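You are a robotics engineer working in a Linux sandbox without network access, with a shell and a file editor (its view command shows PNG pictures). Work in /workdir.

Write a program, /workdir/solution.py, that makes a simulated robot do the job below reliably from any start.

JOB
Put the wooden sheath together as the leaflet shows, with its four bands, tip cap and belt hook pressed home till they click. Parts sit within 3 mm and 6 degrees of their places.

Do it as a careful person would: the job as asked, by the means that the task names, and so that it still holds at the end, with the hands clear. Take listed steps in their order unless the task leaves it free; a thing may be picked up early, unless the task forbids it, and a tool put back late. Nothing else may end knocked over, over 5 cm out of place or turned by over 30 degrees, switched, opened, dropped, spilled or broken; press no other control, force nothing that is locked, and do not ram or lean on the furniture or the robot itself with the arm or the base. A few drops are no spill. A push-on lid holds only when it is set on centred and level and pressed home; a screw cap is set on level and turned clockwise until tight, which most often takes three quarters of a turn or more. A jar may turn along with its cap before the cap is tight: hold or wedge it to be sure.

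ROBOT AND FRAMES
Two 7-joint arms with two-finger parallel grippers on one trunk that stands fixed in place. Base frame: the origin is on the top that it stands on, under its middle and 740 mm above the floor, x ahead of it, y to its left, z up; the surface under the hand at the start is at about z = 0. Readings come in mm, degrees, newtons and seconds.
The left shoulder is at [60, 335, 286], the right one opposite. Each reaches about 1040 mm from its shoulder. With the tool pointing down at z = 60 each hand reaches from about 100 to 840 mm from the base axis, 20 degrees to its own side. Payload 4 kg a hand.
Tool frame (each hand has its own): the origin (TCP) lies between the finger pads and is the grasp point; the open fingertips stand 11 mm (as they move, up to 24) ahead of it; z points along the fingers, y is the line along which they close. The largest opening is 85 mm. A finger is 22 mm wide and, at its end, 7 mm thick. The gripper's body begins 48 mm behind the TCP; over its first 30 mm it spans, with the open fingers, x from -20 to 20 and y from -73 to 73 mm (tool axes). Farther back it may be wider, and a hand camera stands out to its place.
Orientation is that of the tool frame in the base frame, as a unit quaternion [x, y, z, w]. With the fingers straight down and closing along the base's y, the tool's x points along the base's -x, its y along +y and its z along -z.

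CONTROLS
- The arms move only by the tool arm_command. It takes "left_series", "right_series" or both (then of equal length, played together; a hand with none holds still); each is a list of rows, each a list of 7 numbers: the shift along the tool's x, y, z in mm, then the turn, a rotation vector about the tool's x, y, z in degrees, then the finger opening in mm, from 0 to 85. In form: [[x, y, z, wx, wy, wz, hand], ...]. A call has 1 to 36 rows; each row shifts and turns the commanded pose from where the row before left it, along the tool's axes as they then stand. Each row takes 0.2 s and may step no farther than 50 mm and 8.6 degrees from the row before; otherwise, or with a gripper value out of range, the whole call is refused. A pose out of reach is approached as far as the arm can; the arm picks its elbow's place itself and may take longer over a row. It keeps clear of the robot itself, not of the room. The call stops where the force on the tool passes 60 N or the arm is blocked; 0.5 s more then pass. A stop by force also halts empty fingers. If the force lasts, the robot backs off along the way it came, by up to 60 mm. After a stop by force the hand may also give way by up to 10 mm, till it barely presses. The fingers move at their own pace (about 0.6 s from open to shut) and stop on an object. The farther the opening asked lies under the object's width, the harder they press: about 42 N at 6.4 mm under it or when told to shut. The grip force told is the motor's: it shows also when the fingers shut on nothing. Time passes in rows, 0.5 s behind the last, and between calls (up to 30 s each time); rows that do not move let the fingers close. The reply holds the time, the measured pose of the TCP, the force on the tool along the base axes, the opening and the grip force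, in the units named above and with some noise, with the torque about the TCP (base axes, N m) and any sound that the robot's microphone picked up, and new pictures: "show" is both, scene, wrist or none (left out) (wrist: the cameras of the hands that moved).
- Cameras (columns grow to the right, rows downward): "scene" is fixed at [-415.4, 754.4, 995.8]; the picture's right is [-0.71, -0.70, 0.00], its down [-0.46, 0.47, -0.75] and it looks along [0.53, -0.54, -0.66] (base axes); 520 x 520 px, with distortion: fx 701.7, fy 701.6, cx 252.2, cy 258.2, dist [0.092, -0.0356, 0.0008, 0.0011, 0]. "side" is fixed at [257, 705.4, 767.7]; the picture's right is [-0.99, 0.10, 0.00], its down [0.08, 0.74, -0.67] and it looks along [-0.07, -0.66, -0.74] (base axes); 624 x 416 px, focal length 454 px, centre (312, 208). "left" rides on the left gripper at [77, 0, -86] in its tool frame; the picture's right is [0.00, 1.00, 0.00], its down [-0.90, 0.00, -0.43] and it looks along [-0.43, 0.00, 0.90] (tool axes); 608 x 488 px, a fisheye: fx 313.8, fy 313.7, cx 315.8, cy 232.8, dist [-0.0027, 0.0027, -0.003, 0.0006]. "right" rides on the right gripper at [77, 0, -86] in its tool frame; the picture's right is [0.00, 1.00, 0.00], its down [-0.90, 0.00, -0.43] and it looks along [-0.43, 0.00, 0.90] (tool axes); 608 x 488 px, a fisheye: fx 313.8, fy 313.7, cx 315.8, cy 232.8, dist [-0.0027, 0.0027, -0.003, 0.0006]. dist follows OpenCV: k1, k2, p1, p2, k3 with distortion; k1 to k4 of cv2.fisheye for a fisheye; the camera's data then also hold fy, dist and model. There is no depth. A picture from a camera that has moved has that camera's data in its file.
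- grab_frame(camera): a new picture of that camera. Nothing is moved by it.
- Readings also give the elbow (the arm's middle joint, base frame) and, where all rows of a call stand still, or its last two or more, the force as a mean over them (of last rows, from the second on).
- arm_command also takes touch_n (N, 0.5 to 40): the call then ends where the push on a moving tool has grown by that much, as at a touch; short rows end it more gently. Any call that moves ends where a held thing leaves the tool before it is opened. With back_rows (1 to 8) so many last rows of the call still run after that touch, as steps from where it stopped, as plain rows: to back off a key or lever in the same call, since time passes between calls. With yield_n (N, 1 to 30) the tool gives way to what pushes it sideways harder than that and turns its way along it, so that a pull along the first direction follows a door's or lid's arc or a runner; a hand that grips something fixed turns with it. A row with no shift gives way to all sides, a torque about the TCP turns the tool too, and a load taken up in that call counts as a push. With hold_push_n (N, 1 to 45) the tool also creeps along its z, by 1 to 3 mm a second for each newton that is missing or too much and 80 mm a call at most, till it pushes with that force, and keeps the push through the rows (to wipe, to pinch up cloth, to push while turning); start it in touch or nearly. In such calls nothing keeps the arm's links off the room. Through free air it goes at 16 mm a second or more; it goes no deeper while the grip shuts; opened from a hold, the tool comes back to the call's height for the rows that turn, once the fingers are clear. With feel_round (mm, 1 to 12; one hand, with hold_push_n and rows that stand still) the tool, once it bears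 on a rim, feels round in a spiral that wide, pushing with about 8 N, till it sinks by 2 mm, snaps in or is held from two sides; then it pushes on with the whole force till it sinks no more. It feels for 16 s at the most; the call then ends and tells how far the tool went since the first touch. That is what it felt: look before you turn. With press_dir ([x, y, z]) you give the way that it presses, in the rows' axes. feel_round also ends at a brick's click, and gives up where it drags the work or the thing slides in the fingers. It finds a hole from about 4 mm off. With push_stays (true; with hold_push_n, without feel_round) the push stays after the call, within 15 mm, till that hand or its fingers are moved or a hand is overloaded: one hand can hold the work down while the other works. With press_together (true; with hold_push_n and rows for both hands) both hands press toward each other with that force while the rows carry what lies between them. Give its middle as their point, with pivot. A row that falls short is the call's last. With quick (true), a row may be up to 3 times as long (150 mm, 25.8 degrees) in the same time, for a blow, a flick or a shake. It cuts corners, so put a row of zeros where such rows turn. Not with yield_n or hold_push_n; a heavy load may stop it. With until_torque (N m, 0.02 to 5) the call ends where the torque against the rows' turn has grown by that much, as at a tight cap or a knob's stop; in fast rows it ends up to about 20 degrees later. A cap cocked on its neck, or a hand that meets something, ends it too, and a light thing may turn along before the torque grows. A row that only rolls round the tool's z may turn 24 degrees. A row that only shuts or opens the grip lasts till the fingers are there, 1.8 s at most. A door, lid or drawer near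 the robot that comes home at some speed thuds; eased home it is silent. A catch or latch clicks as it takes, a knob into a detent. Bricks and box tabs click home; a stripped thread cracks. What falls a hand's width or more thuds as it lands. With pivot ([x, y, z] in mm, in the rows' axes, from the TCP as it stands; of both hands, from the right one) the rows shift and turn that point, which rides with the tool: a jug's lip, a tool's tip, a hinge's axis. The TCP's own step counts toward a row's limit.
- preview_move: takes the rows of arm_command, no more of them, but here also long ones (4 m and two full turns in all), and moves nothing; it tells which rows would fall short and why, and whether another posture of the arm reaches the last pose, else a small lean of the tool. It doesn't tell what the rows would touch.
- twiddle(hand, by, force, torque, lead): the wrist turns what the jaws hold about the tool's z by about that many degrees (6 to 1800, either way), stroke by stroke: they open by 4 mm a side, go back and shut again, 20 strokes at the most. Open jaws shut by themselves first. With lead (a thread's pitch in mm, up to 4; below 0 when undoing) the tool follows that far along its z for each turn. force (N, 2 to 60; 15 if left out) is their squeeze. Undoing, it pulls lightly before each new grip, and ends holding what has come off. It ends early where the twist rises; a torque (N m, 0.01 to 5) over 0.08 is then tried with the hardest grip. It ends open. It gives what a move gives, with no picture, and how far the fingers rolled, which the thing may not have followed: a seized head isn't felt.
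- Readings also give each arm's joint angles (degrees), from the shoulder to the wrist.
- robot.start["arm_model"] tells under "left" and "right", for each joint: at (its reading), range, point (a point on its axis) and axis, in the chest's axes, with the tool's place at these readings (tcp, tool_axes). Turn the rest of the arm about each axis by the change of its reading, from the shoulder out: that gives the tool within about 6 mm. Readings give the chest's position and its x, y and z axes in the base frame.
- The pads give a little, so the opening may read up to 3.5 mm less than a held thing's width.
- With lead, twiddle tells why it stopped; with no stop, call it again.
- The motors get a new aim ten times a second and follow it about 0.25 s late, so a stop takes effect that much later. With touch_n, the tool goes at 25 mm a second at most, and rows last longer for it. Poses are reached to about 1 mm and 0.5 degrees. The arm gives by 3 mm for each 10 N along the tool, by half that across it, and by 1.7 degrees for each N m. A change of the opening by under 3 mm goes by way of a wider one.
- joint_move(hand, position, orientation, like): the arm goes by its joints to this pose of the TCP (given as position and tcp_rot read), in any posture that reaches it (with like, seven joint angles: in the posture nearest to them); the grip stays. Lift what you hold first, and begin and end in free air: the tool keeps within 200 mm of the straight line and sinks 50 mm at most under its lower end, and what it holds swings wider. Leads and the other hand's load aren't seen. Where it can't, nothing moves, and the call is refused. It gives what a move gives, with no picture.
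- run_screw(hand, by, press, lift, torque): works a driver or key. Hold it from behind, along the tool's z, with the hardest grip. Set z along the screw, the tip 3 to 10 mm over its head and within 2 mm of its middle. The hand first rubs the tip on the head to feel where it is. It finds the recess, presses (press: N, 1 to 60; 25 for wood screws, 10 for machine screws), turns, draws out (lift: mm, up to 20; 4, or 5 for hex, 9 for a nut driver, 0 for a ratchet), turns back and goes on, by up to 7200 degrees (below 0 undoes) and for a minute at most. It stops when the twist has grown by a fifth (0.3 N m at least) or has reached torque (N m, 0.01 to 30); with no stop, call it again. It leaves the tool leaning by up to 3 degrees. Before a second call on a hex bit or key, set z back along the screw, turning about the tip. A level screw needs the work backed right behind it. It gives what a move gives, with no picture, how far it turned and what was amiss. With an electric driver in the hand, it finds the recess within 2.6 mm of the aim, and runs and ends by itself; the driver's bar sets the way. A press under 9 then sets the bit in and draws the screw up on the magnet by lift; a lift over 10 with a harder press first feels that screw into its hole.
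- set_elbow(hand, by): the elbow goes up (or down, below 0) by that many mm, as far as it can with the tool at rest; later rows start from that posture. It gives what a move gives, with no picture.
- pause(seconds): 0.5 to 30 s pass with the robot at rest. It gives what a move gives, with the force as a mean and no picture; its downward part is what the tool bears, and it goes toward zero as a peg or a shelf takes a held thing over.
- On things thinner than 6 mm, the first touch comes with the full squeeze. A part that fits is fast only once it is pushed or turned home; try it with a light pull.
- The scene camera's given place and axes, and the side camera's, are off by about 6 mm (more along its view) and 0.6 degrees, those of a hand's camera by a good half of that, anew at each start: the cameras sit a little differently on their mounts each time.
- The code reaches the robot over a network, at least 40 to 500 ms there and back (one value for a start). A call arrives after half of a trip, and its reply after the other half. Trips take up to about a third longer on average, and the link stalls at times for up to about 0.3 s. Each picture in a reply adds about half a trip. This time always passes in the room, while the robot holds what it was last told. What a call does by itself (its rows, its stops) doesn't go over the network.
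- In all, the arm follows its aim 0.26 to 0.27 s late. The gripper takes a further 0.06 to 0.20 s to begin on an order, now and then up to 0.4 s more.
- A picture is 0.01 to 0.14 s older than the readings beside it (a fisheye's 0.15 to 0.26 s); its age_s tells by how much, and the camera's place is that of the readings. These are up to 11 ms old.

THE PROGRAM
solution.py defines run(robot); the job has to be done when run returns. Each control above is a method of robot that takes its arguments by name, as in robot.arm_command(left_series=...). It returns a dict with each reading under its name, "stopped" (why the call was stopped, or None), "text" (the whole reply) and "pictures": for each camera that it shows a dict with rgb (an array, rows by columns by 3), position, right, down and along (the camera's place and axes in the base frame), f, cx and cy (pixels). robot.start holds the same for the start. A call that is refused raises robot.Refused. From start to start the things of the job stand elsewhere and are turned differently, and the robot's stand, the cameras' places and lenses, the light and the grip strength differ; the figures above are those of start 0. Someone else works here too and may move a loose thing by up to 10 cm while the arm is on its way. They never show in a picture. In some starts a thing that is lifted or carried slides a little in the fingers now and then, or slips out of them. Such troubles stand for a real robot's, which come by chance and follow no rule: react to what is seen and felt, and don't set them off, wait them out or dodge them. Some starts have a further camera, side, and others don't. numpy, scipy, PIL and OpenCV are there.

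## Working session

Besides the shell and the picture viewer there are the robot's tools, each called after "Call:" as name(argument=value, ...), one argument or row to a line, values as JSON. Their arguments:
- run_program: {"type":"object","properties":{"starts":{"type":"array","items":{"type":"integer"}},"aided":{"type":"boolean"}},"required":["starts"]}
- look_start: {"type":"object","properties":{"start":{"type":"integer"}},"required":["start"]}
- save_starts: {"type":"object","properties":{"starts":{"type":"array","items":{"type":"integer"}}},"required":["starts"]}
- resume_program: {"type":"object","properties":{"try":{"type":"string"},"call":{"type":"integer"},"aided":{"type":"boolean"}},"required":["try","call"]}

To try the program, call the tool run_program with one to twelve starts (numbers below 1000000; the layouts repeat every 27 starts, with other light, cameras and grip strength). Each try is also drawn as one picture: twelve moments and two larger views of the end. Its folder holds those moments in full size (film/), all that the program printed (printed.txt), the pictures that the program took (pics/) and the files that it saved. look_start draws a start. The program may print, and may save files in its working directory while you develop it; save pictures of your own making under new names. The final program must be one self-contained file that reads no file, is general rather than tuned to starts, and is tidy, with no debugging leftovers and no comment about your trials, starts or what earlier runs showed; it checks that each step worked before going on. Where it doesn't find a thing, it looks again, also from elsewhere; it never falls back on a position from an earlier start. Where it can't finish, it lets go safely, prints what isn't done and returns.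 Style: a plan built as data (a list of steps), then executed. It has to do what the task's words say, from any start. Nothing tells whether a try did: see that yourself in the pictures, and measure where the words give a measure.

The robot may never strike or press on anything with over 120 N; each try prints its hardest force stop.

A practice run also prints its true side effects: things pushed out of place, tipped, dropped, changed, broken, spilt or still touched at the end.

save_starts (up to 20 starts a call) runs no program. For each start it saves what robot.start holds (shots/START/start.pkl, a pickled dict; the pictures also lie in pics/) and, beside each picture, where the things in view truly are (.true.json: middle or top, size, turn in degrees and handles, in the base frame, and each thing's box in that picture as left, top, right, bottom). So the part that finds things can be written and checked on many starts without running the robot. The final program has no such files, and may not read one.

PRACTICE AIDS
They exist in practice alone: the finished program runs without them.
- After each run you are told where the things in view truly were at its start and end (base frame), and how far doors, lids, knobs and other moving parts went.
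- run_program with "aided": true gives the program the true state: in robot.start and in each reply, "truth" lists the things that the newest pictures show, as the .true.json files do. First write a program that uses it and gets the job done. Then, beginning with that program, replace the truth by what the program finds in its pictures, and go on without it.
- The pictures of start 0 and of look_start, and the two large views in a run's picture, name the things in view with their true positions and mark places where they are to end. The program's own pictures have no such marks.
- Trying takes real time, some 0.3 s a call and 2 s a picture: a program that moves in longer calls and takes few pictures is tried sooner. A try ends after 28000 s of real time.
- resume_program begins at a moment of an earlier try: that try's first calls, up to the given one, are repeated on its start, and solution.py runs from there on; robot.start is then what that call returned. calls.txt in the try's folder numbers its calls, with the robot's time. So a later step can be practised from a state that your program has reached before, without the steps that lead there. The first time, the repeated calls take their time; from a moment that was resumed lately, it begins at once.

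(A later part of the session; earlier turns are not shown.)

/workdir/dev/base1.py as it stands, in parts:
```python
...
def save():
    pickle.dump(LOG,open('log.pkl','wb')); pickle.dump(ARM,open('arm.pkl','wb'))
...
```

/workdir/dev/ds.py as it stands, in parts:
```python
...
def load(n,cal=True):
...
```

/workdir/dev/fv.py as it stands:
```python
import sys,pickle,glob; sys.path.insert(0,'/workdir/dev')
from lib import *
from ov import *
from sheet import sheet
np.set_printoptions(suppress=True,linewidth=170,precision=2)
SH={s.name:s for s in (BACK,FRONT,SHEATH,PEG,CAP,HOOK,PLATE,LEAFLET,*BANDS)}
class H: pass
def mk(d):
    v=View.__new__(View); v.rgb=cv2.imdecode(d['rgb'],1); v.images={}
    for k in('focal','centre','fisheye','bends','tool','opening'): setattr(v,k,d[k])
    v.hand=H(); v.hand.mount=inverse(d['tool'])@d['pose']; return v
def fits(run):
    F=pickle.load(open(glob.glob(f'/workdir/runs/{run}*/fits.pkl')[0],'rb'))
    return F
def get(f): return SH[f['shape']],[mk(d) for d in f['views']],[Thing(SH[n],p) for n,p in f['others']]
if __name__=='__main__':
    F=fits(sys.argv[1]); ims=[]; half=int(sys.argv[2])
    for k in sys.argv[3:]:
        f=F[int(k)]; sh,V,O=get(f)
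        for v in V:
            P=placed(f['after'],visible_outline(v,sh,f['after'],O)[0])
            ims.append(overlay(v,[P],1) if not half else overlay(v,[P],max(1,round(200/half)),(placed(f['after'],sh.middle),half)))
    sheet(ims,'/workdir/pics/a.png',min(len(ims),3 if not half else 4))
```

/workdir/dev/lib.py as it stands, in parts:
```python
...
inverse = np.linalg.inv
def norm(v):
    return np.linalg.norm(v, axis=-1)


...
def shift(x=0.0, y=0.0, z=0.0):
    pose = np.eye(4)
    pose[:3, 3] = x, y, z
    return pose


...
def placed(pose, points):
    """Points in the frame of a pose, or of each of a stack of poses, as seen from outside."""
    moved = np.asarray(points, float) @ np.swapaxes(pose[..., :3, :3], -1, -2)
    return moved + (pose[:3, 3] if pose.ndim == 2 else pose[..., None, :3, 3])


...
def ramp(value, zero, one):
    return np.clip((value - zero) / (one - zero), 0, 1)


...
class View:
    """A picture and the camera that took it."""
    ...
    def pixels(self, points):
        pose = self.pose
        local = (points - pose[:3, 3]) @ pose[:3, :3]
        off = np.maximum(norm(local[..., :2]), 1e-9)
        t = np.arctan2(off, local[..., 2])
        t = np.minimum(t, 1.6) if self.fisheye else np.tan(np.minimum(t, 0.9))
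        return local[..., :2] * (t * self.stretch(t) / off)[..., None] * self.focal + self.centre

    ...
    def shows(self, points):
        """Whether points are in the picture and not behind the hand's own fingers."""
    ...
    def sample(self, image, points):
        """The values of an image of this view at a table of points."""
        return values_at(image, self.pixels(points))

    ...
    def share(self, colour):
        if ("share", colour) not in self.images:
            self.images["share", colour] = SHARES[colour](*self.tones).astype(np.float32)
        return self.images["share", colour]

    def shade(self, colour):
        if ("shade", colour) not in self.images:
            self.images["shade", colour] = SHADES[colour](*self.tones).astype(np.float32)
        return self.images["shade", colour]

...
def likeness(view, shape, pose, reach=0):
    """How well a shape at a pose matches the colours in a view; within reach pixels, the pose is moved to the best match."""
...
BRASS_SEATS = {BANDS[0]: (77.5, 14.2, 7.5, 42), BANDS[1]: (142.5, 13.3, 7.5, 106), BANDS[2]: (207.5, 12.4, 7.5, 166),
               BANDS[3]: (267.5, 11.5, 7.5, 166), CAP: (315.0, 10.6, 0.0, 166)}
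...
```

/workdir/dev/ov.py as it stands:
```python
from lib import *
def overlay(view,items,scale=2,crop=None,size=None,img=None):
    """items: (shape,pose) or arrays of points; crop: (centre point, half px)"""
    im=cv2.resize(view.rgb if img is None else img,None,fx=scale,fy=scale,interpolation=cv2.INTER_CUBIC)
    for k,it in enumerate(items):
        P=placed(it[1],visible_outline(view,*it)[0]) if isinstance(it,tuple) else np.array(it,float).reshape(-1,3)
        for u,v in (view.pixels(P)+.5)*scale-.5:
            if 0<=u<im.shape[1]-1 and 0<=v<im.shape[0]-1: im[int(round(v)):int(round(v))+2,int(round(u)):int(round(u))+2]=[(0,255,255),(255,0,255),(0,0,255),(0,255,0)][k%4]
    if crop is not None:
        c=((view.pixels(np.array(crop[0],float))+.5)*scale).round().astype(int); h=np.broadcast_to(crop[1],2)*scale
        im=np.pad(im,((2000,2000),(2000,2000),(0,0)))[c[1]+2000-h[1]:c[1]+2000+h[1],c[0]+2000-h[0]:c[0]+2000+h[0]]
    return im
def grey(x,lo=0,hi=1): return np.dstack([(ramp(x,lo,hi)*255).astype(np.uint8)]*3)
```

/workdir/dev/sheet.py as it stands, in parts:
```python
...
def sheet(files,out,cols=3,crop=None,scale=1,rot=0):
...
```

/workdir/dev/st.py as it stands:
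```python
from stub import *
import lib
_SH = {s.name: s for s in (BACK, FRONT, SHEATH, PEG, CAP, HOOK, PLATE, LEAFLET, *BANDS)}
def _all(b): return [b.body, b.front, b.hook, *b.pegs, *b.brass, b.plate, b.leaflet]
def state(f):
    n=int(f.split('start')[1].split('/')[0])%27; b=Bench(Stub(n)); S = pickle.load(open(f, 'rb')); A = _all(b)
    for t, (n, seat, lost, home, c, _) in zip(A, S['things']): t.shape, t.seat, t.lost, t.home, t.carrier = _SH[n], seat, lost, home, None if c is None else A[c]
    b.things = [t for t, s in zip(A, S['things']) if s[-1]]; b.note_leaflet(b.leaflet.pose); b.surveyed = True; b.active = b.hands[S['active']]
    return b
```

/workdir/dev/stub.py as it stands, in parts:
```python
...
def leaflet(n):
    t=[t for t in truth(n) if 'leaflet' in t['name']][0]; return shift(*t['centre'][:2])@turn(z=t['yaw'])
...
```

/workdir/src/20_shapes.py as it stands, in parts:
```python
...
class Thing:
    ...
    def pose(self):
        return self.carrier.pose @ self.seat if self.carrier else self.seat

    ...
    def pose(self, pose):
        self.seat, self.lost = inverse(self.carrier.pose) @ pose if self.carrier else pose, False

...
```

```bash
cd /workdir && grep -n "look_over\|seats\|^==" runs/030_start1/trace.txt | sed -n 18,75p | cut -c1-170; grep "confirm sheath" runs/030_start1/trace.txt | sed -n 5,16p | cut -c1-150
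```

```text
256:== slide band 1 on @750 t=1160 cpu=123
288:== press band 1 home @809 t=1271 cpu=127
290:    fit#65 look_over band 1 support 0.23 d [-1.2 -0.0 -0.0] [ 0.0 -0.0  0.0] at [567.4  96.8  16.0] 90.61 T [570  98  16] 89 90
291:    seats [103.8]
321:== slide band 2 on @856 t=1357 cpu=128
361:== slide band 3 on @914 t=1464 cpu=129
374:== slide band 3 on @958 t=1539 cpu=131
416:== press band 3 home @1013 t=1636 cpu=132
418:    fit#78 look_over band 3 support 0.83 d [-1.2  0.0  0.0] [-0.0  0.0  0.0] at [567.2 117.7  14.2] 90.26 T [567 120  14] 45 90
419:    fit#79 look_over band 2 support 0.68 d [ 0.9  0.0 -0.0] [-0.0  0.0  0.0] at [567.5  57.9  15.1] 90.26 T [567  56  15] 44 90
420:    fit#80 look_over band 1 support 0.76 d [1.0 0.0 0.0] [-0.0 -0.0  0.0] at [567.8 -10.1  16.0] 90.26 T [568 -10  16] 33 90
421:    seats [ 1.0  3.9 -1.2]
453:== press band 2 home @1062 t=1721 cpu=134
455:    fit#83 look_over band 3 support 0.80 d [-3.7  0.0  0.0] [-0.0 -0.0  0.0] at [567.3 115.9  14.2] 90.48 T [567 118  14] 49 90
456:    fit#84 look_over band 2 support 0.56 d [0.0 0.0 0.0] [-0.0  0.0  0.0] at [567.9  54.6  15.1] 90.48 T [568  54  15] 28 90
457:    fit#85 look_over band 1 support 0.62 d [ 2.7 -0.0  0.0] [ 0.0 -0.0 -0.0] at [568.4 -10.7  16.0] 90.48 T [569 -10  16] 19 90
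458:    seats [ 2.7  3.0 -0.7]
488:== press band 1 home @1118 t=1817 cpu=135
490:    fit#88 look_over band 3 support 0.84 d [-1.5 -0.0  0.0] [ 0.0 -0.0 -0.0] at [566.7 114.3  14.2] 90.67 T [567 116  14] 1 90
491:    fit#89 look_over band 2 support 0.91 d [-0.1 -0.0 -0.0] [0.0 0.0 0.0] at [567.5  50.8  15.1] 90.67 T [568  51  15] 1 90
492:    fit#90 look_over band 1 support 0.68 d [ 0.4 -0.0  0.0] [ 0.0 -0.0 -0.0] at [568.2 -13.7  16.0] 90.67 T [569 -13  16] -27 90
493:    seats [ 0.4 -0.1 -1.5]
525:== press band 1 home @1173 t=1912 cpu=136
527:    fit#93 look_over band 3 support 0.82 d [-1.3 -0.0  0.0] [ 0.0 -0.0 -0.0] at [565.3 115.9  14.2] 90.64 T [566 118  14] 1 90
528:    fit#94 look_over band 2 support 0.69 d [ 0.9 -0.0  0.0] [ 0.0  0.0 -0.0] at [566.0  56.0  15.1] 90.64 T [566  53  15] 1 90
529:    fit#95 look_over band 1 support 0.69 d [ 0.5 -0.0  0.0] [ 0.0 -0.0 -0.0] at [566.8 -12.4  16.0] 90.64 T [567 -12  16] 1 90
530:    seats [ 0.5  3.9 -1.3]
560:== press band 2 home @1227 t=2006 cpu=138
562:    fit#98 look_over band 3 support 0.78 d [-1.4 -0.0  0.0] [ 0.0 -0.0 -0.0] at [564.1 116.9  14.2] 91.03 T [565 119  14] -1 90
563:    fit#99 look_over band 2 support 0.87 d [ 0.4 -0.0 -0.0] [ 0.0  0.0 -0.0] at [565.3  53.6  15.1] 91.03 T [566  54  15] -1 90
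564:    fit#100 look_over band 1 support 0.69 d [ 0.4 -0.0  0.0] [ 0.0 -0.0 -0.0] at [566.5 -11.4  16.0] 91.03 T [567 -11  16] -1 90
565:    seats [ 0.4  0.4 -1.4]
595:== press band 3 home @1278 t=2096 cpu=139
597:    fit#103 look_over band 3 support 0.82 d [-3.7  0.0  0.0] [-0.0 -0.0  0.0] at [560.6 117.4  14.2] 91.32 T [560 120  14] -173 90
598:    fit#104 look_over band 2 support 0.68 d [ 0.8  0.0 -0.0] [-0.0 -0.0  0.0] at [562.1  54.0  15.1] 91.32 T [562  55  15] 5 90
599:    fit#105 look_over band 1 support 0.72 d [1.0 0.0 0.0] [ 0.0 -0.0  0.0] at [563.6 -10.9  16.0] 91.32 T [564 -10  16] 5 90
600:    seats [ 1.0  0.8 -0.7]
632:== press band 3 home @1330 t=2188 cpu=140
634:    fit#108 look_over band 3 support 0.80 d [-1.5 -0.0  0.0] [ 0.0 -0.0 -0.0] at [561.3 116.2  14.2] 91.33 T [562 118  14] 13 90
635:    fit#109 look_over band 2 support 0.61 d [-0.5  0.0  0.0] [-0.0 -0.0 -0.0] at [562.7  55.2  15.1] 91.33 T [562  55  15] 37 90
636:    fit#110 look_over band 1 support 0.72 d [1.3 0.0 0.0] [-0.0 -0.0 -0.0] at [564.2 -11.0  16.0] 91.33 T [564 -11  16] 21 90
637:    seats [ 1.3  2.5 -1.5]
670:== look the table over @1381 t=2279 cpu=141
681:== press band 3 home @1500 t=2465 cpu=156
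683:    fit#116 look_over band 3 support 0.78 d [-0.8  0.0 -0.0] [-0.0  0.0  0.0] at [560.8 116.1  14.2] 91.01 T [561 118  14] 90 90
684:    fit#117 look_over band 2 support 0.61 d [ 1.3  0.0 -0.0] [-0.0  0.0  0.0] at [561.8  56.2  15.1] 91.01 T [562  53  15] 34 90
685:    fit#118 look_over band 1 support 0.66 d [0.9 0.0 0.0] [-0.0 -0.0  0.0] at [563.1 -12.2  16.0] 91.01 T [563 -12  16] 18 90
686:    seats [ 0.9  4.3 -0.8]
718:== press band 2 home @1547 t=2552 cpu=159
720:    fit#121 look_over band 3 support 0.84 d [-1.5  0.0  0.0] [-0.0 -0.0  0.0] at [561.2 115.8  14.2] 90.98 T [561 118  14] 0 90
721:    fit#122 look_over band 2 support 0.71 d [ 0.8 -0.0 -0.0] [ 0.0  0.0 -0.0] at [562.2  56.1  15.1] 90.98 T [563  53  15] 1 90
722:    fit#123 look_over band 1 support 0.67 d [ 0.4 -0.0  0.0] [ 0.0 -0.0  0.0] at [563.4 -12.3  16.0] 90.98 T [564 -12  16] 0 90
723:    seats [ 0.4  3.8 -1.5]
756:== look the table over @1599 t=2645 cpu=160
767:== press band 2 home @1712 t=2821 cpu=178
769:    fit#129 look_over band 3 support 0.85 d [-1.3 -0.0  0.0] [ 0.0 -0.0  0.0] at [561.8 118.2  14.2] 90.71 T [562 120  14] -5 90
770:    fit#130 look_over band 2 support 0.66 d [-0.1 -0.0  0.0] [ 0.0 -0.0  0.0] at [562.6  54.3  15.1] 90.71 T [563  55  15] 0 90
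771:    fit#131 look_over band 1 support 0.68 d [ 0.2 -0.0  0.0] [ 0.0 -0.0  0.0] at [563.4 -10.3  16.0] 90.71 T [563 -10  16] 33 90
    fit#66 confirm sheath support 0.70 d [ 1.1  0.1 -0.0] [ 0.0 -0.0 -0.1] at [560.3  80.5  16.5] 90.51 T [560  79  22] 91 0
    fit#68 confirm sheath support 0.72 d [2.6 0.3 0.0] [ 0.0  0.0 -0.1] at [561.0  78.1  16.5] 90.33 T [561  78  21] 91 0
    fit#72 confirm sheath support 0.86 d [5.0 2.1 0.0] [-0.0  0.0  0.2] at [560.6  75.2  16.5] 90.09 T [560  75  22] 90 0
    fit#74 confirm sheath support 0.89 d [-0.6  0.4  0.0] [-0.0 -0.0  0.0] at [560.2  74.6  16.5] 90.11 T [560  75  22] 90 0
    fit#77 confirm sheath support 0.87 d [ 5.4  2.0 -0.0] [-0.0 -0.0 -0.4] at [560.2  75.4  16.5] 90.26 T [560  76  22] 90 0
    fit#81 confirm sheath support 0.87 d [-0.3 -0.3  0.0] [-0.0  0.0 -0.2] at [560.4  75.1  16.5] 90.08 T [560  76  22] 90 0
    fit#82 confirm sheath support 0.82 d [4.4 1.0 0.0] [-0.0  0.0 -0.1] at [560.4  73.0  16.5] 90.48 T [560  74  22] 91 0
    fit#86 confirm sheath support 0.76 d [ 0.3 -0.2  0.0] [-0.0  0.0 -0.0] at [560.6  73.3  16.5] 90.44 T [560  74  22] 91 0
    fit#87 confirm sheath support 0.82 d [4.2 1.3 0.0] [-0.0 -0.0 -0.2] at [559.9  72.3  16.5] 90.67 T [560  73  22] 91 0
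    fit#91 confirm sheath support 0.67 d [ 1.7 -0.4  0.0] [-0.0  0.0 -0.1] at [560.4  74.0  16.5] 90.60 T [560  73  22] 91 0
    fit#92 confirm sheath support 0.81 d [4.7 4.8 0.0] [-0.0  0.0  0.5] at [558.6  73.5  16.5] 90.64 T [558  74  22] 91 0
    fit#96 confirm sheath support 0.72 d [ 1.9 -0.3  0.0] [-0.0  0.0  0.0] at [558.9  75.5  16.5] 90.65 T [558  74  22] 91 0
```

View /workdir/runs/030_start1/film.png

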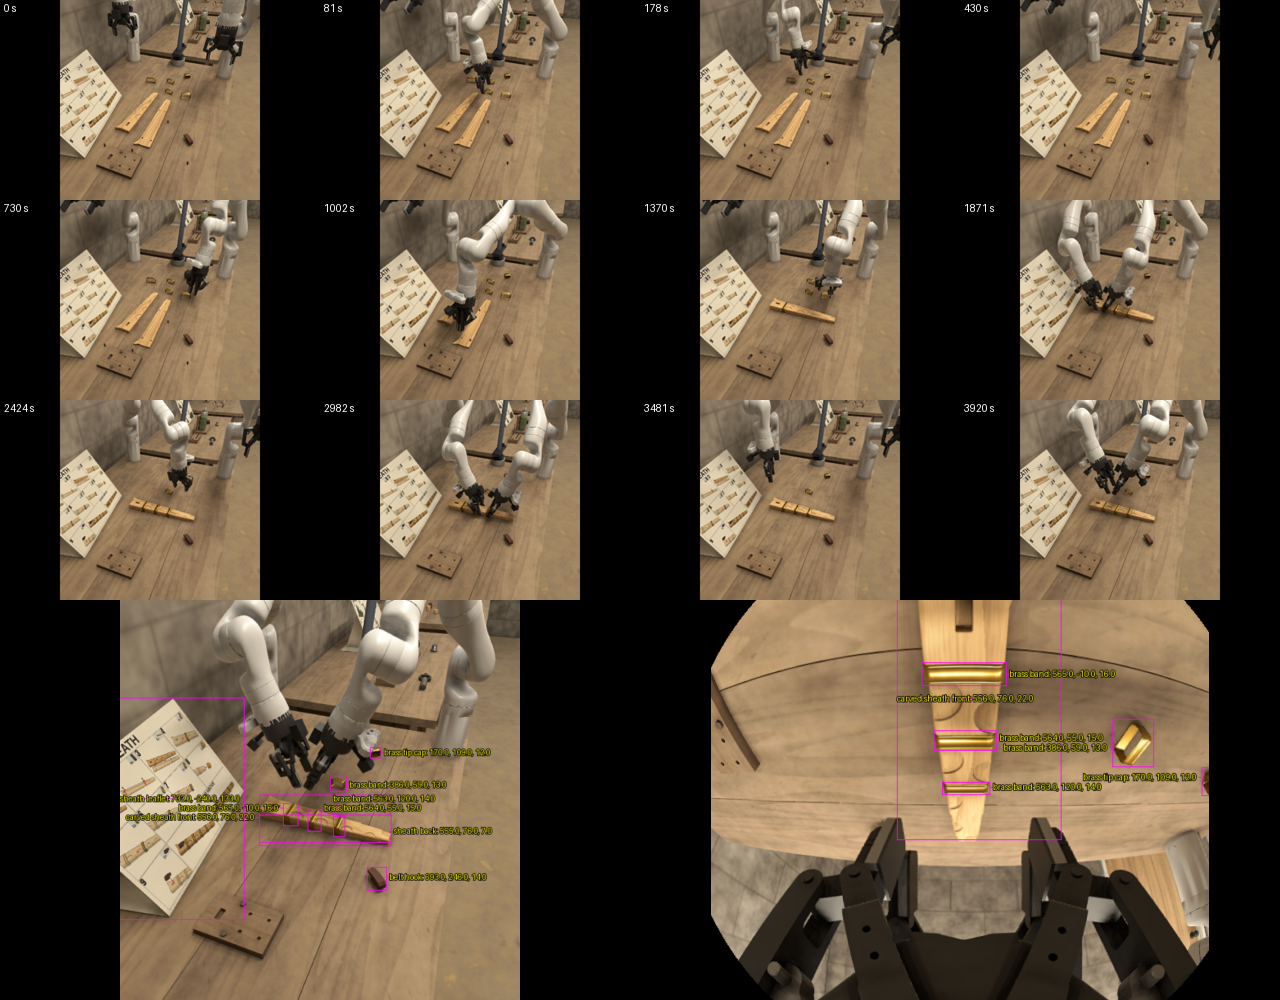

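```bash
cd /workdir && cat dev/ds.py | head -40; cat dev/sheet.py; ls runs/00[1-5]*/pics | head -70
```

```text
import sys,pickle,glob; sys.path.insert(0,'/workdir/dev')
from lib import *
from sheet import sheet
np.set_printoptions(suppress=True,linewidth=170,precision=2)
class FH:
    def __init__(s,name): s.name=name; s.mount=np.eye(4); s.side=1 if name=='left' else -1
SETS={}
for f in sorted(glob.glob('/workdir/runs/02[4-6]_start*/data.pkl')):
    n=int(f.split('start')[1].split('/')[0])
    import os
    if os.path.getsize(f)>2e7: SETS[n]=f
def load(n,cal=True):
    D=pickle.load(open(SETS[n],'rb')); H={h:FH(h) for h in('left','right')}; V=[]
    for l in D['log']:
        h=H[l['hand']]; h.tool=l['tool']; h.width=l['w']; v=View(l['pic'],h); v.tag=l['tag']; V.append(v)
    for h in H: H[h].mount=Bench(type('R',(),dict(start=D['start']))).hands[h=='right'].mount
    if cal and os.path.exists('/workdir/dev/mounts.pkl'):
        M=pickle.load(open('/workdir/dev/mounts.pkl','rb'))
        for h in H: H[h].mount=M[n][h]
    return V,D['truth'],D['start'],H
import sys,glob
from PIL import Image, ImageDraw
def sheet(files,out,cols=3,crop=None,scale=1,rot=0):
    ims=[]
    for f in files:
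        im=Image.open(f).convert('RGB') if isinstance(f,str) else Image.fromarray(f)
        if crop: im=im.crop(crop)
        if rot: im=im.rotate(rot)
        if scale!=1: im=im.resize((int(im.width*scale),int(im.height*scale)),Image.BICUBIC)
        if isinstance(f,str): ImageDraw.Draw(im).text((2,2),f.split('/')[-1],fill=(255,255,0))
        ims.append(im)
    w=max(i.width for i in ims);h=max(i.height for i in ims)
    S=Image.new('RGB',(w*cols,h*((len(ims)+cols-1)//cols)))
    for k,i in enumerate(ims): S.paste(i,(w*(k%cols),h*(k//cols)))
    S.save(out)
runs/003_start14/pics:
000_left.json
000_left.png
000_right.json
000_right.png
000_scene.json
000_scene.png
000_side.json
000_side.png

runs/004_start0/pics:
000_left.json
000_left.png
000_right.json
000_right.png
000_scene.json
000_scene.png
000_side.json
000_side.png
005_left.json
005_left.png
007_left.json
007_left.png
009_left.json
009_left.png
013_left.json
013_left.png
015_left.json
015_left.png
018_left.json
018_left.png
020_left.json
020_left.png
022_left.json
022_left.png
025_left.json
025_left.png
028_left.json
028_left.png
031_left.json
031_left.png
033_left.json
033_left.png
036_left.json
036_left.png
040_left.json
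040_left.png
043_right.json
043_right.png
046_right.json
046_right.png
048_right.json
048_right.png
052_right.json
052_right.png
054_right.json
054_right.png
057_right.json
057_right.png

runs/005_start0/pics:
000_left.json
000_left.png
000_right.json
000_right.png
000_scene.json
000_scene.png
000_side.json
000_side.png
025_left.json
```

```bash
cd /workdir && cat > dev/lf.py <<'E'
import sys,glob,json; sys.path.insert(0,'/workdir/dev')
from st import *
from PIL import Image
def best(run):
    f=sorted(glob.glob(f'/workdir/runs/{run}/state_*.pkl'))[0]; b=state(f); L=b.leaflet.pose
    u,v=np.meshgrid(np.linspace(-210,210,1000),np.linspace(1,0,700)); G=placed(L,np.stack([u,141*v-96,265*v],-1).reshape(-1,3)).reshape(700,1000,3)
    R=[]
    for j in glob.glob(f'/workdir/runs/{run}/pics/*.json'):
        d=json.load(open(j))
        if 'position' not in d: continue
        d['rgb']=np.array(Image.open(j[:-4]+'png').convert('RGB'))
        V=View(d); C=G[::70,::100]; s=V.shows(C)&(norm((V.pixels(C)-V.centre)/V.focal)<0.9); P=V.pixels(C)
        area=np.abs(np.cross(P[1:,1:]-P[:-1,1:],P[1:,1:]-P[1:,:-1]))*s[1:,1:]
        R.append((np.sqrt(area).sum(),j,V))
    R.sort(key=lambda r:-r[0]); print([ (int(r[0]),r[1][-14:]) for r in R[:5]])
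    return [r[2].sample(r[2].rgb,G) for r in R[:2]]
from sheet import sheet
sheet(best('030_start1')+best('030_start3'),'/workdir/pics/a.png',2)
E
python dev/lf.py 2>&1 | tail -5
```

```text
/workdir/dev/lf.py:13: DeprecationWarning: Arrays of 2-dimensional vectors are deprecated. Use arrays of 3-dimensional vectors instead. (deprecated in NumPy 2.0)
  area=np.abs(np.cross(P[1:,1:]-P[:-1,1:],P[1:,1:]-P[1:,:-1]))*s[1:,1:]
[(2084, '716_right.json'), (1665, '1496_left.json'), (1661, '2256_left.json'), (1660, '/290_left.json'), (1637, '1981_left.json')]
[(2372, '186_right.json'), (2351, '506_right.json'), (2287, '368_right.json'), (2231, '/000_left.json'), (1339, '/011_left.json')]
```

View /workdir/pics/a.png

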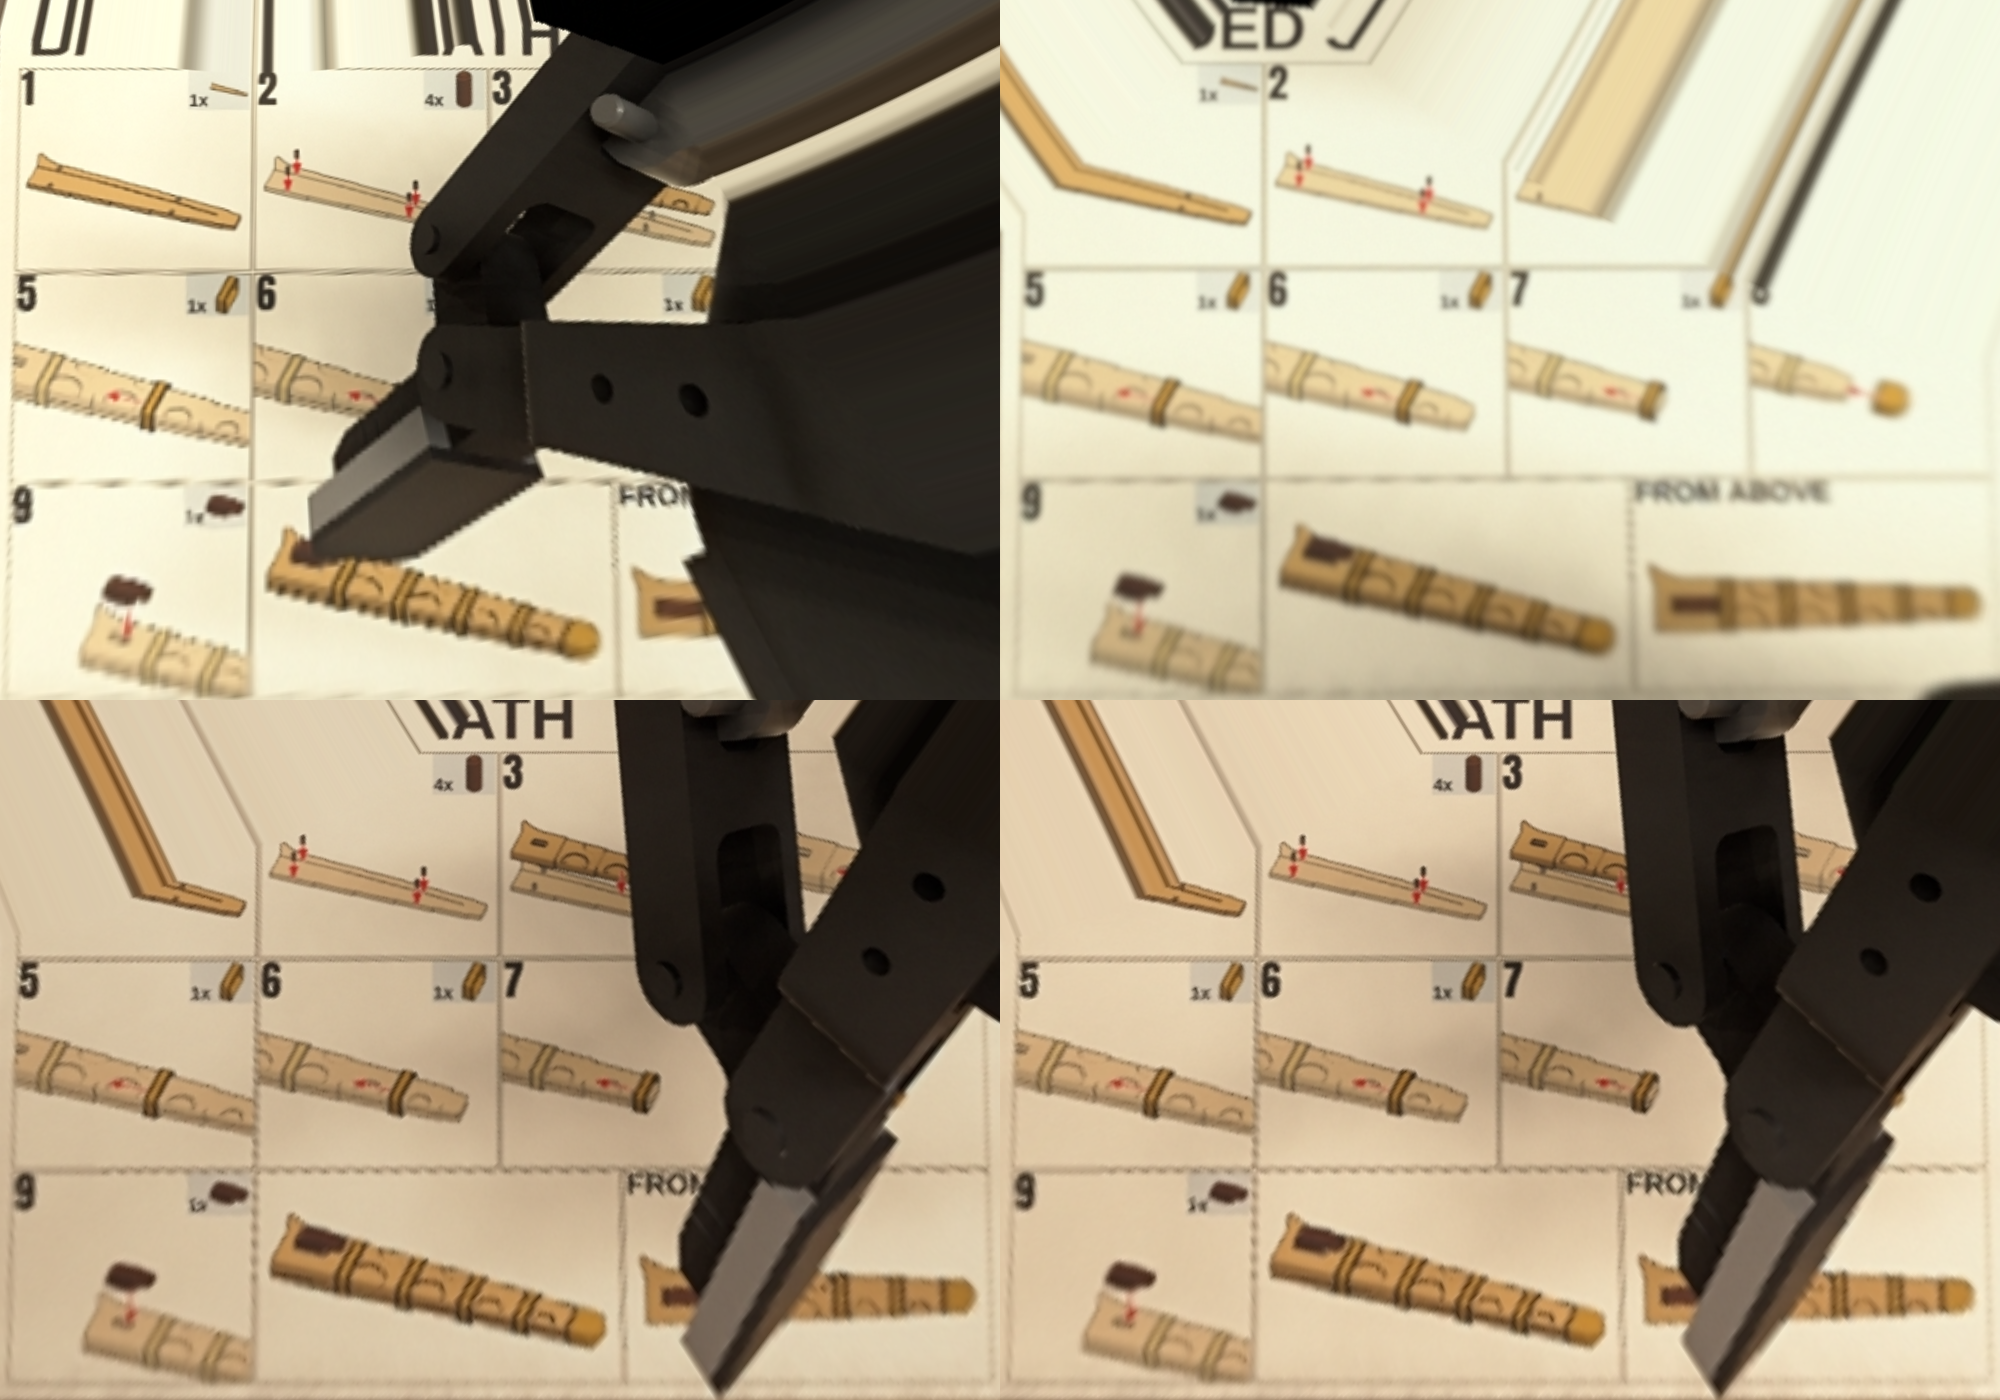

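```bash
cd /workdir && cat > dev/lo.py <<'E'
import sys; sys.path.insert(0,'/workdir/dev')
from fv import *
F=fits('030_start1')
for k,f in enumerate(F):
    if f['who']=='look_over' and k<125:
        sh,V,O=get(f); v=V[0]; body=O[0]; x,z,lead,_=BRASS_SEATS[sh]
        ats=np.arange(x-6,x+9,0.5); sc=np.array([likeness(v,sh,body.pose@shift(a,0,z))[0] for a in ats])
        s=np.convolve(sc,np.ones(5)/5,'same')
        print(k,sh.name,'fit %.1f'%((inverse(body.pose)@f['after'])[0,3]-x),'scan %.1f'%(ats[s.argmax()]-x),'%.2f'%sc.max(), 'eye',placed(inverse(body.pose),v.eye))
E
python dev/lo.py; python dev/fv.py 030_start1 70 78 79 80 89 94
```

```text
Traceback (most recent call last):
  File "/workdir/dev/lo.py", line 6, in <module>
    sh,V,O=get(f); v=V[0]; body=O[0]; x,z,lead,_=BRASS_SEATS[sh]
                                ~^^^
IndexError: list index out of range
```

View /workdir/pics/a.png

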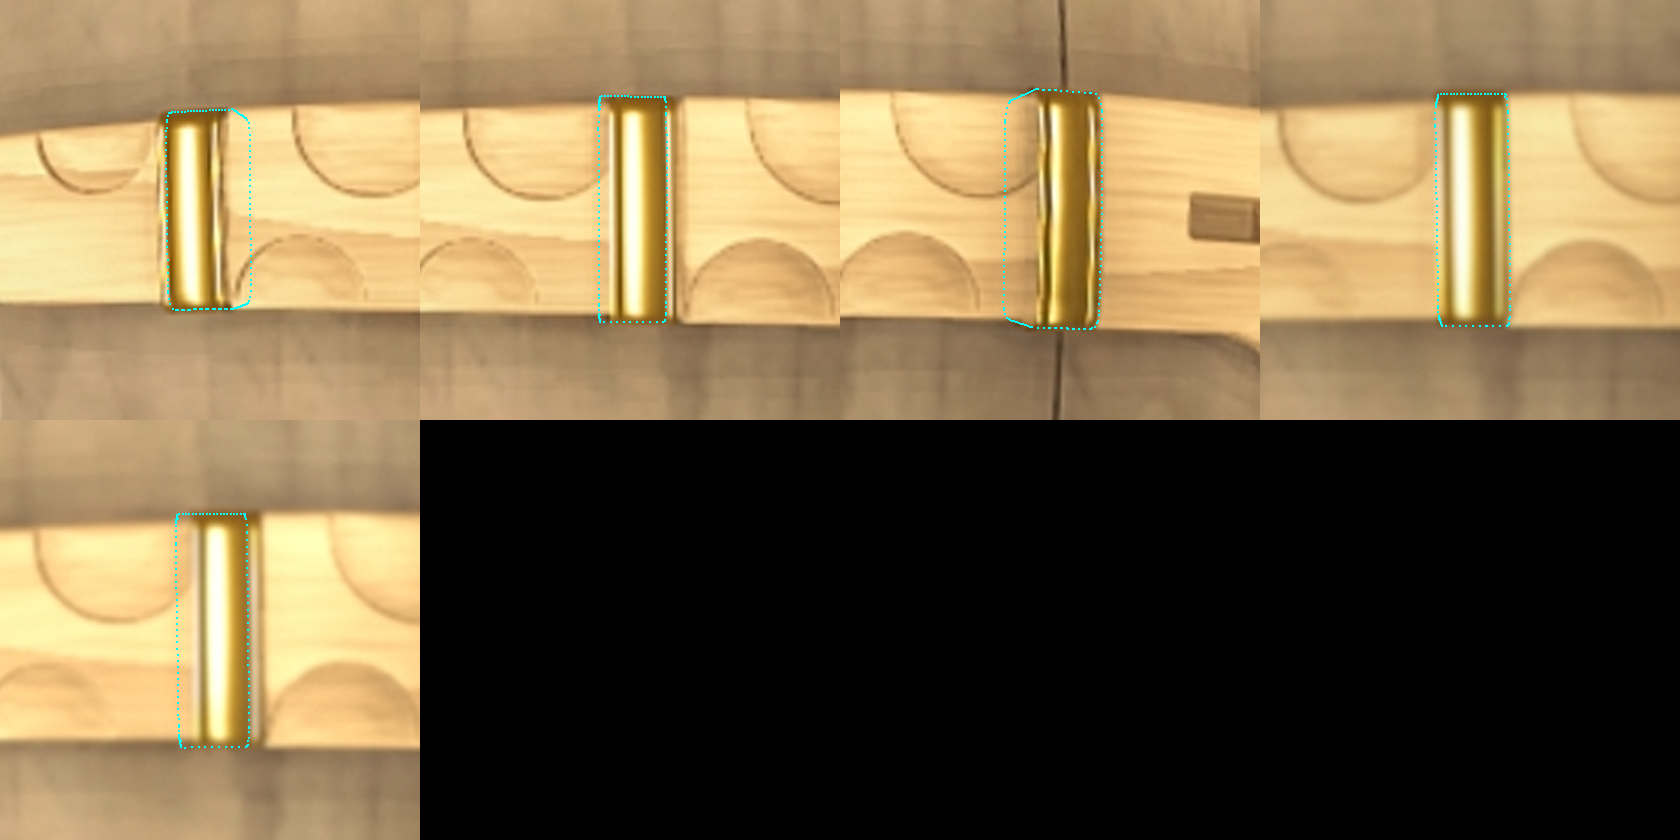

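```bash
cd /workdir && cat > dev/lo.py <<'E'
import sys; sys.path.insert(0,'/workdir/dev')
from fv import *
F=fits('030_start1'); rows=[]
for k,f in enumerate(F):
    if f['who']=='confirm' and f['shape']=='sheath': body=f['after']
    if f['who']=='look_over' and k<135:
        sh,V,O=get(f); v=V[0]; x,z,lead,_=BRASS_SEATS[sh]
        xs=np.arange(x-25,x+25,0.5); out=[]
        for ys in ((-6,-3,0,3,6),):
            G=placed(body,np.array([[(a,y,2*z+1.5) for a in xs] for y in ys]).reshape(-1,3)).reshape(len(ys),-1,3)
            for im in (v.share('brass'),v.shade('brass')):
                p=v.sample(im,G).mean(0); s=np.convolve(p,np.r_[-np.ones(10)/20,np.ones(30)/30,-np.ones(10)/20],'same')
                out.append('%.1f (%.2f)'%(xs[s.argmax()]-x,s.max()))
        print(k,sh.name,'fit %.1f'%((inverse(body)@f['after'])[0,3]-x),out)
E
python dev/lo.py
```

```text
65 band 1 fit 103.8 ['11.0 (0.00)', '17.5 (0.14)']
78 band 3 fit -1.2 ['2.0 (0.57)', '-0.5 (0.45)']
79 band 2 fit 3.9 ['2.0 (0.65)', '1.5 (0.52)']
80 band 1 fit 1.0 ['1.5 (0.72)', '1.5 (0.49)']
83 band 3 fit -0.7 ['1.0 (0.54)', '-0.5 (0.38)']
84 band 2 fit 3.0 ['3.0 (0.53)', '2.0 (0.40)']
85 band 1 fit 2.7 ['3.0 (0.63)', '3.0 (0.40)']
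88 band 3 fit -1.5 ['0.0 (0.56)', '-0.5 (0.39)']
89 band 2 fit -0.1 ['0.0 (0.55)', '-0.5 (0.47)']
90 band 1 fit 0.4 ['1.0 (0.67)', '1.0 (0.40)']
93 band 3 fit -1.3 ['3.0 (0.54)', '3.0 (0.36)']
94 band 2 fit 3.9 ['4.0 (0.50)', '-2.0 (0.37)']
95 band 1 fit 0.5 ['1.5 (0.75)', '1.5 (0.47)']
98 band 3 fit -1.4 ['0.5 (0.54)', '-0.5 (0.39)']
99 band 2 fit 0.4 ['0.5 (0.65)', '0.0 (0.47)']
100 band 1 fit 0.4 ['1.5 (0.72)', '1.0 (0.46)']
103 band 3 fit -0.7 ['0.5 (0.52)', '0.0 (0.36)']
104 band 2 fit 0.8 ['0.5 (0.51)', '0.0 (0.43)']
105 band 1 fit 1.0 ['1.5 (0.74)', '1.5 (0.47)']
108 band 3 fit -1.5 ['1.5 (0.54)', '-1.0 (0.37)']
109 band 2 fit 2.5 ['4.5 (0.50)', '1.0 (0.40)']
110 band 1 fit 1.3 ['2.0 (0.72)', '2.0 (0.44)']
116 band 3 fit -0.8 ['3.0 (0.54)', '3.5 (0.36)']
117 band 2 fit 4.3 ['4.5 (0.51)', '-1.5 (0.39)']
118 band 1 fit 0.9 ['1.5 (0.69)', '1.5 (0.44)']
121 band 3 fit -1.5 ['2.5 (0.50)', '3.0 (0.34)']
122 band 2 fit 3.8 ['4.0 (0.49)', '4.0 (0.37)']
123 band 1 fit 0.4 ['1.0 (0.70)', '1.0 (0.44)']
129 band 3 fit -1.3 ['1.5 (0.53)', '-0.5 (0.37)']
130 band 2 fit -0.1 ['3.5 (0.48)', '-2.0 (0.39)']
131 band 1 fit 0.2 ['1.0 (0.67)', '1.0 (0.42)']
134 band 3 fit -1.7 ['0.0 (0.53)', '-1.0 (0.37)']
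```

```bash
cd /workdir && cat > dev/lo.py <<'E'
import sys; sys.path.insert(0,'/workdir/dev')
from fv import *
F=fits('030_start1'); rows=[]; ims=[]
for k,f in enumerate(F):
    if f['who']=='confirm' and f['shape']=='sheath': body=f['after']
    if f['who']=='look_over' and f['shape']=='band 1' and k<160:
        sh,V,O=get(f); v=V[0]
        xs=np.arange(-10,360,0.25); zs=np.interp(xs,(77,325),(29.5,22))
        G=placed(body,np.array([np.c_[xs,np.full(len(xs),y),zs] for y in np.arange(-8,8.1,0.4)]).reshape(-1,3)).reshape(-1,len(xs),3)
        im=v.sample(v.rgb,G).copy()
        t=np.stack([v.sample(np.ascontiguousarray(a),G).mean(0) for a in v.tones],1)
        ref=np.median(t[(xs>50)&(xs<310)],0); dev=norm((t-ref)*(2,1,1))
        p=ramp(dev,0.08,0.2); s=np.convolve(p,np.r_[-np.ones(16)/32,np.ones(60)/60,-np.ones(16)/32],'same')
        bar=np.repeat((255*p).astype(np.uint8)[None,:,None],12,0).repeat(3,2)
        for x in (70,85,135,150,200,215): im[:8,np.abs(xs-x).argmin()]=(0,0,255)
        ims+= [im,bar]
        print(k,['%.1f (%.2f)'%(xs[m][s[m].argmax()]-x,s[m].max()) for x in (77.5,142.5,207.5,267.5) for m in [np.abs(xs-x)<25]])
from PIL import Image
Image.fromarray(np.vstack(ims)).save('/workdir/pics/a.png')
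E
python dev/lo.py
```

```text
65 ['-0.5 (0.21)', '2.8 (0.10)', '-23.5 (0.36)', '11.0 (0.20)']
80 ['15.5 (0.27)', '0.5 (0.80)', '-0.8 (0.71)', '3.2 (0.21)']
85 ['-3.2 (0.37)', '2.0 (0.87)', '-0.2 (0.71)', '12.5 (0.18)']
90 ['-4.2 (0.34)', '0.0 (0.80)', '-0.5 (0.79)', '13.0 (0.16)']
95 ['19.2 (0.24)', '0.2 (0.80)', '-0.5 (0.65)', '3.2 (0.26)']
100 ['-4.0 (0.28)', '0.0 (0.92)', '-0.5 (0.81)', '13.0 (0.15)']
105 ['15.5 (0.27)', '0.2 (0.90)', '0.0 (0.78)', '11.8 (0.19)']
110 ['-3.2 (0.34)', '1.5 (0.87)', '-0.5 (0.77)', '3.0 (0.26)']
118 ['-5.2 (0.43)', '0.5 (0.77)', '-1.0 (0.48)', '3.5 (0.19)']
123 ['-6.2 (0.38)', '0.0 (0.79)', '-0.5 (0.54)', '3.2 (0.24)']
131 ['-4.2 (0.43)', '0.0 (0.93)', '-0.5 (0.69)', '14.5 (0.13)']
136 ['12.5 (0.31)', '-0.2 (0.93)', '-0.8 (0.69)', '13.2 (0.12)']
141 ['-4.0 (0.45)', '0.2 (0.92)', '-0.2 (0.73)', '13.0 (0.14)']
149 ['-2.8 (0.42)', '2.2 (0.88)', '0.2 (0.53)', '14.0 (0.16)']
154 ['-4.0 (0.34)', '1.5 (0.88)', '-0.2 (0.73)', '13.5 (0.17)']
159 ['12.5 (0.34)', '0.0 (0.93)', '-0.2 (0.76)', '12.5 (0.14)']
```

View /workdir/pics/a.png

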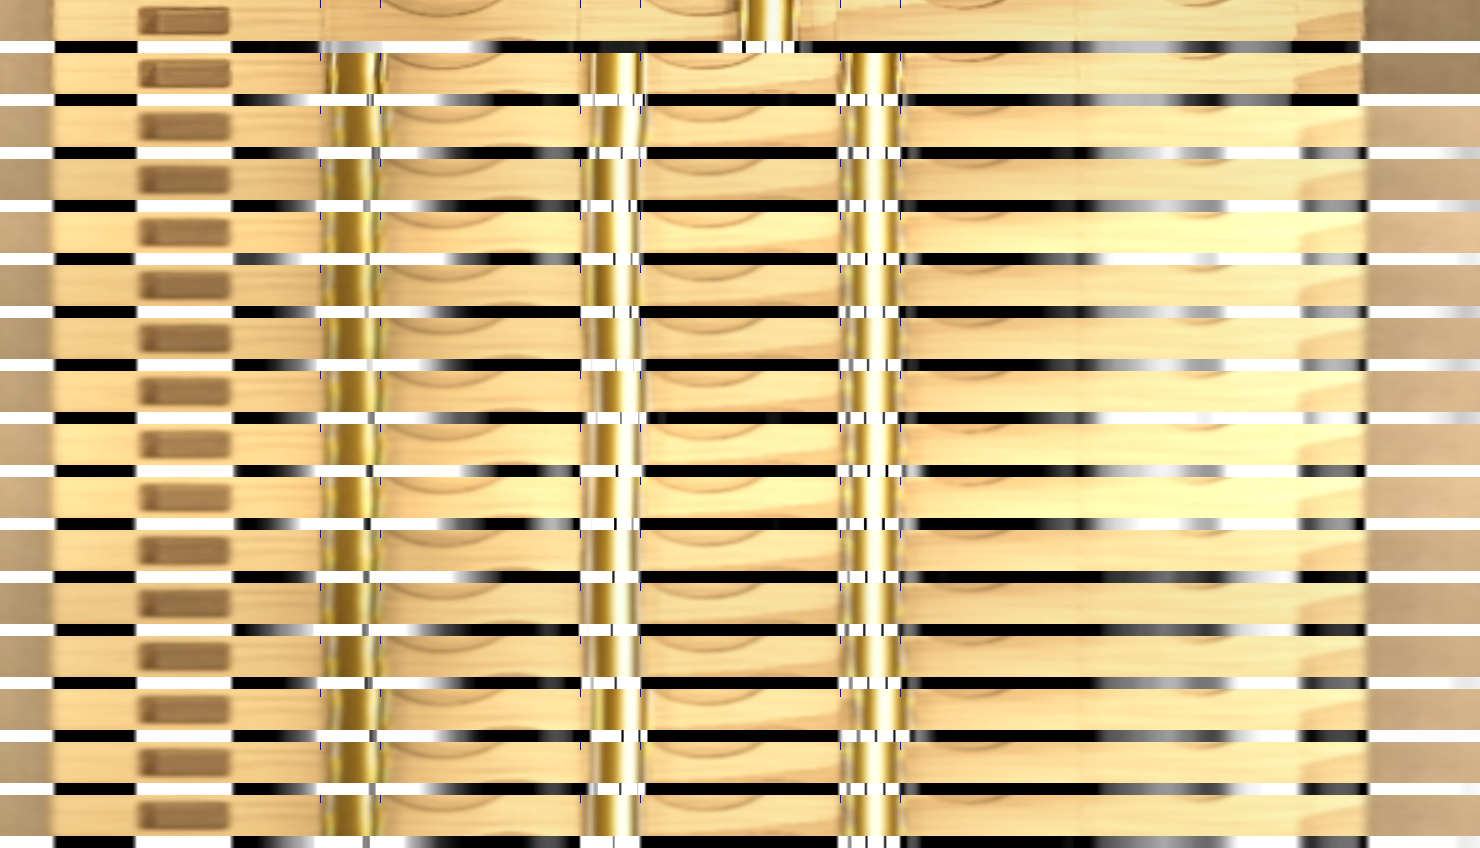

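```bash
cd /workdir && cat > dev/lo.py <<'E'
import sys; sys.path.insert(0,'/workdir/dev')
from fv import *
F=fits('030_start1'); rows=[]; ims=[]
for k,f in enumerate(F):
    if f['who']=='confirm' and f['shape']=='sheath': body=f['after']
    if f['who']=='look_over' and f['shape']=='band 1' and k<160:
        sh,V,O=get(f); v=V[0]
        xs=np.arange(60,365,0.5); zs=np.interp(xs,(77,325),(29.5,22))
        G=placed(body,np.array([np.c_[xs,np.full(len(xs),y),zs] for y in np.arange(-8,8.1,2)]).reshape(-1,3)).reshape(-1,len(xs),3)
        t=np.stack([v.sample(np.ascontiguousarray(a),G).mean(0) for a in v.tones],1)
        g=norm(np.gradient(t,xs,axis=0)); p=np.maximum(ramp(g,0.03,0.07),v.sample(v.share('brass'),G).mean(0))
        s=np.convolve(p,np.r_[-np.ones(6)/12,np.ones(33)/33,-np.ones(6)/12],'same')
        bar=np.repeat((255*p).astype(np.uint8)[None,:,None],12,0).repeat(3,2)
        ims+= [v.sample(v.rgb,G).repeat(2,0),bar]
        print(k,['%.1f (%.2f)'%(xs[m][s[m].argmax()]-x,s[m].max()) for x in (77.5,142.5,207.5,267.5) for m in [np.abs(xs-x)<25]])
from PIL import Image
Image.fromarray(np.vstack(ims).repeat(2,1)).save('/workdir/pics/a.png')
E
python dev/lo.py
```

```text
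65 ['-15.5 (0.03)', '-16.5 (0.02)', '-24.5 (0.35)', '-24.5 (0.00)']
80 ['0.5 (0.70)', '0.5 (0.50)', '-1.0 (0.64)', '24.5 (0.00)']
85 ['2.0 (0.58)', '1.5 (0.74)', '0.0 (0.71)', '-24.5 (0.00)']
90 ['-0.5 (0.71)', '-0.5 (0.77)', '-1.0 (0.94)', '-24.5 (0.00)']
95 ['0.5 (0.64)', '1.0 (0.58)', '-0.5 (0.75)', '-24.5 (0.00)']
100 ['0.5 (0.66)', '0.0 (0.83)', '-0.5 (0.86)', '-24.5 (0.00)']
105 ['1.5 (0.61)', '0.0 (0.61)', '0.0 (0.80)', '-24.5 (0.00)']
110 ['2.0 (0.55)', '1.5 (0.61)', '-1.0 (0.82)', '-24.5 (0.00)']
118 ['0.0 (0.66)', '1.5 (0.53)', '0.0 (0.69)', '-24.5 (0.00)']
123 ['0.0 (0.70)', '0.0 (0.58)', '-1.0 (0.76)', '-24.5 (0.00)']
131 ['-0.5 (0.67)', '0.0 (0.74)', '-1.0 (0.76)', '-24.5 (0.00)']
136 ['-0.5 (0.75)', '-0.5 (0.77)', '-1.0 (0.91)', '-24.5 (0.00)']
141 ['0.0 (0.71)', '0.0 (0.80)', '0.0 (0.76)', '-24.5 (0.00)']
149 ['0.5 (0.52)', '2.0 (0.69)', '2.0 (0.63)', '-24.5 (0.00)']
154 ['3.0 (0.51)', '1.5 (0.77)', '-0.5 (0.88)', '-24.5 (0.00)']
159 ['-0.5 (0.69)', '0.0 (0.74)', '-0.5 (0.82)', '-24.5 (0.00)']
```

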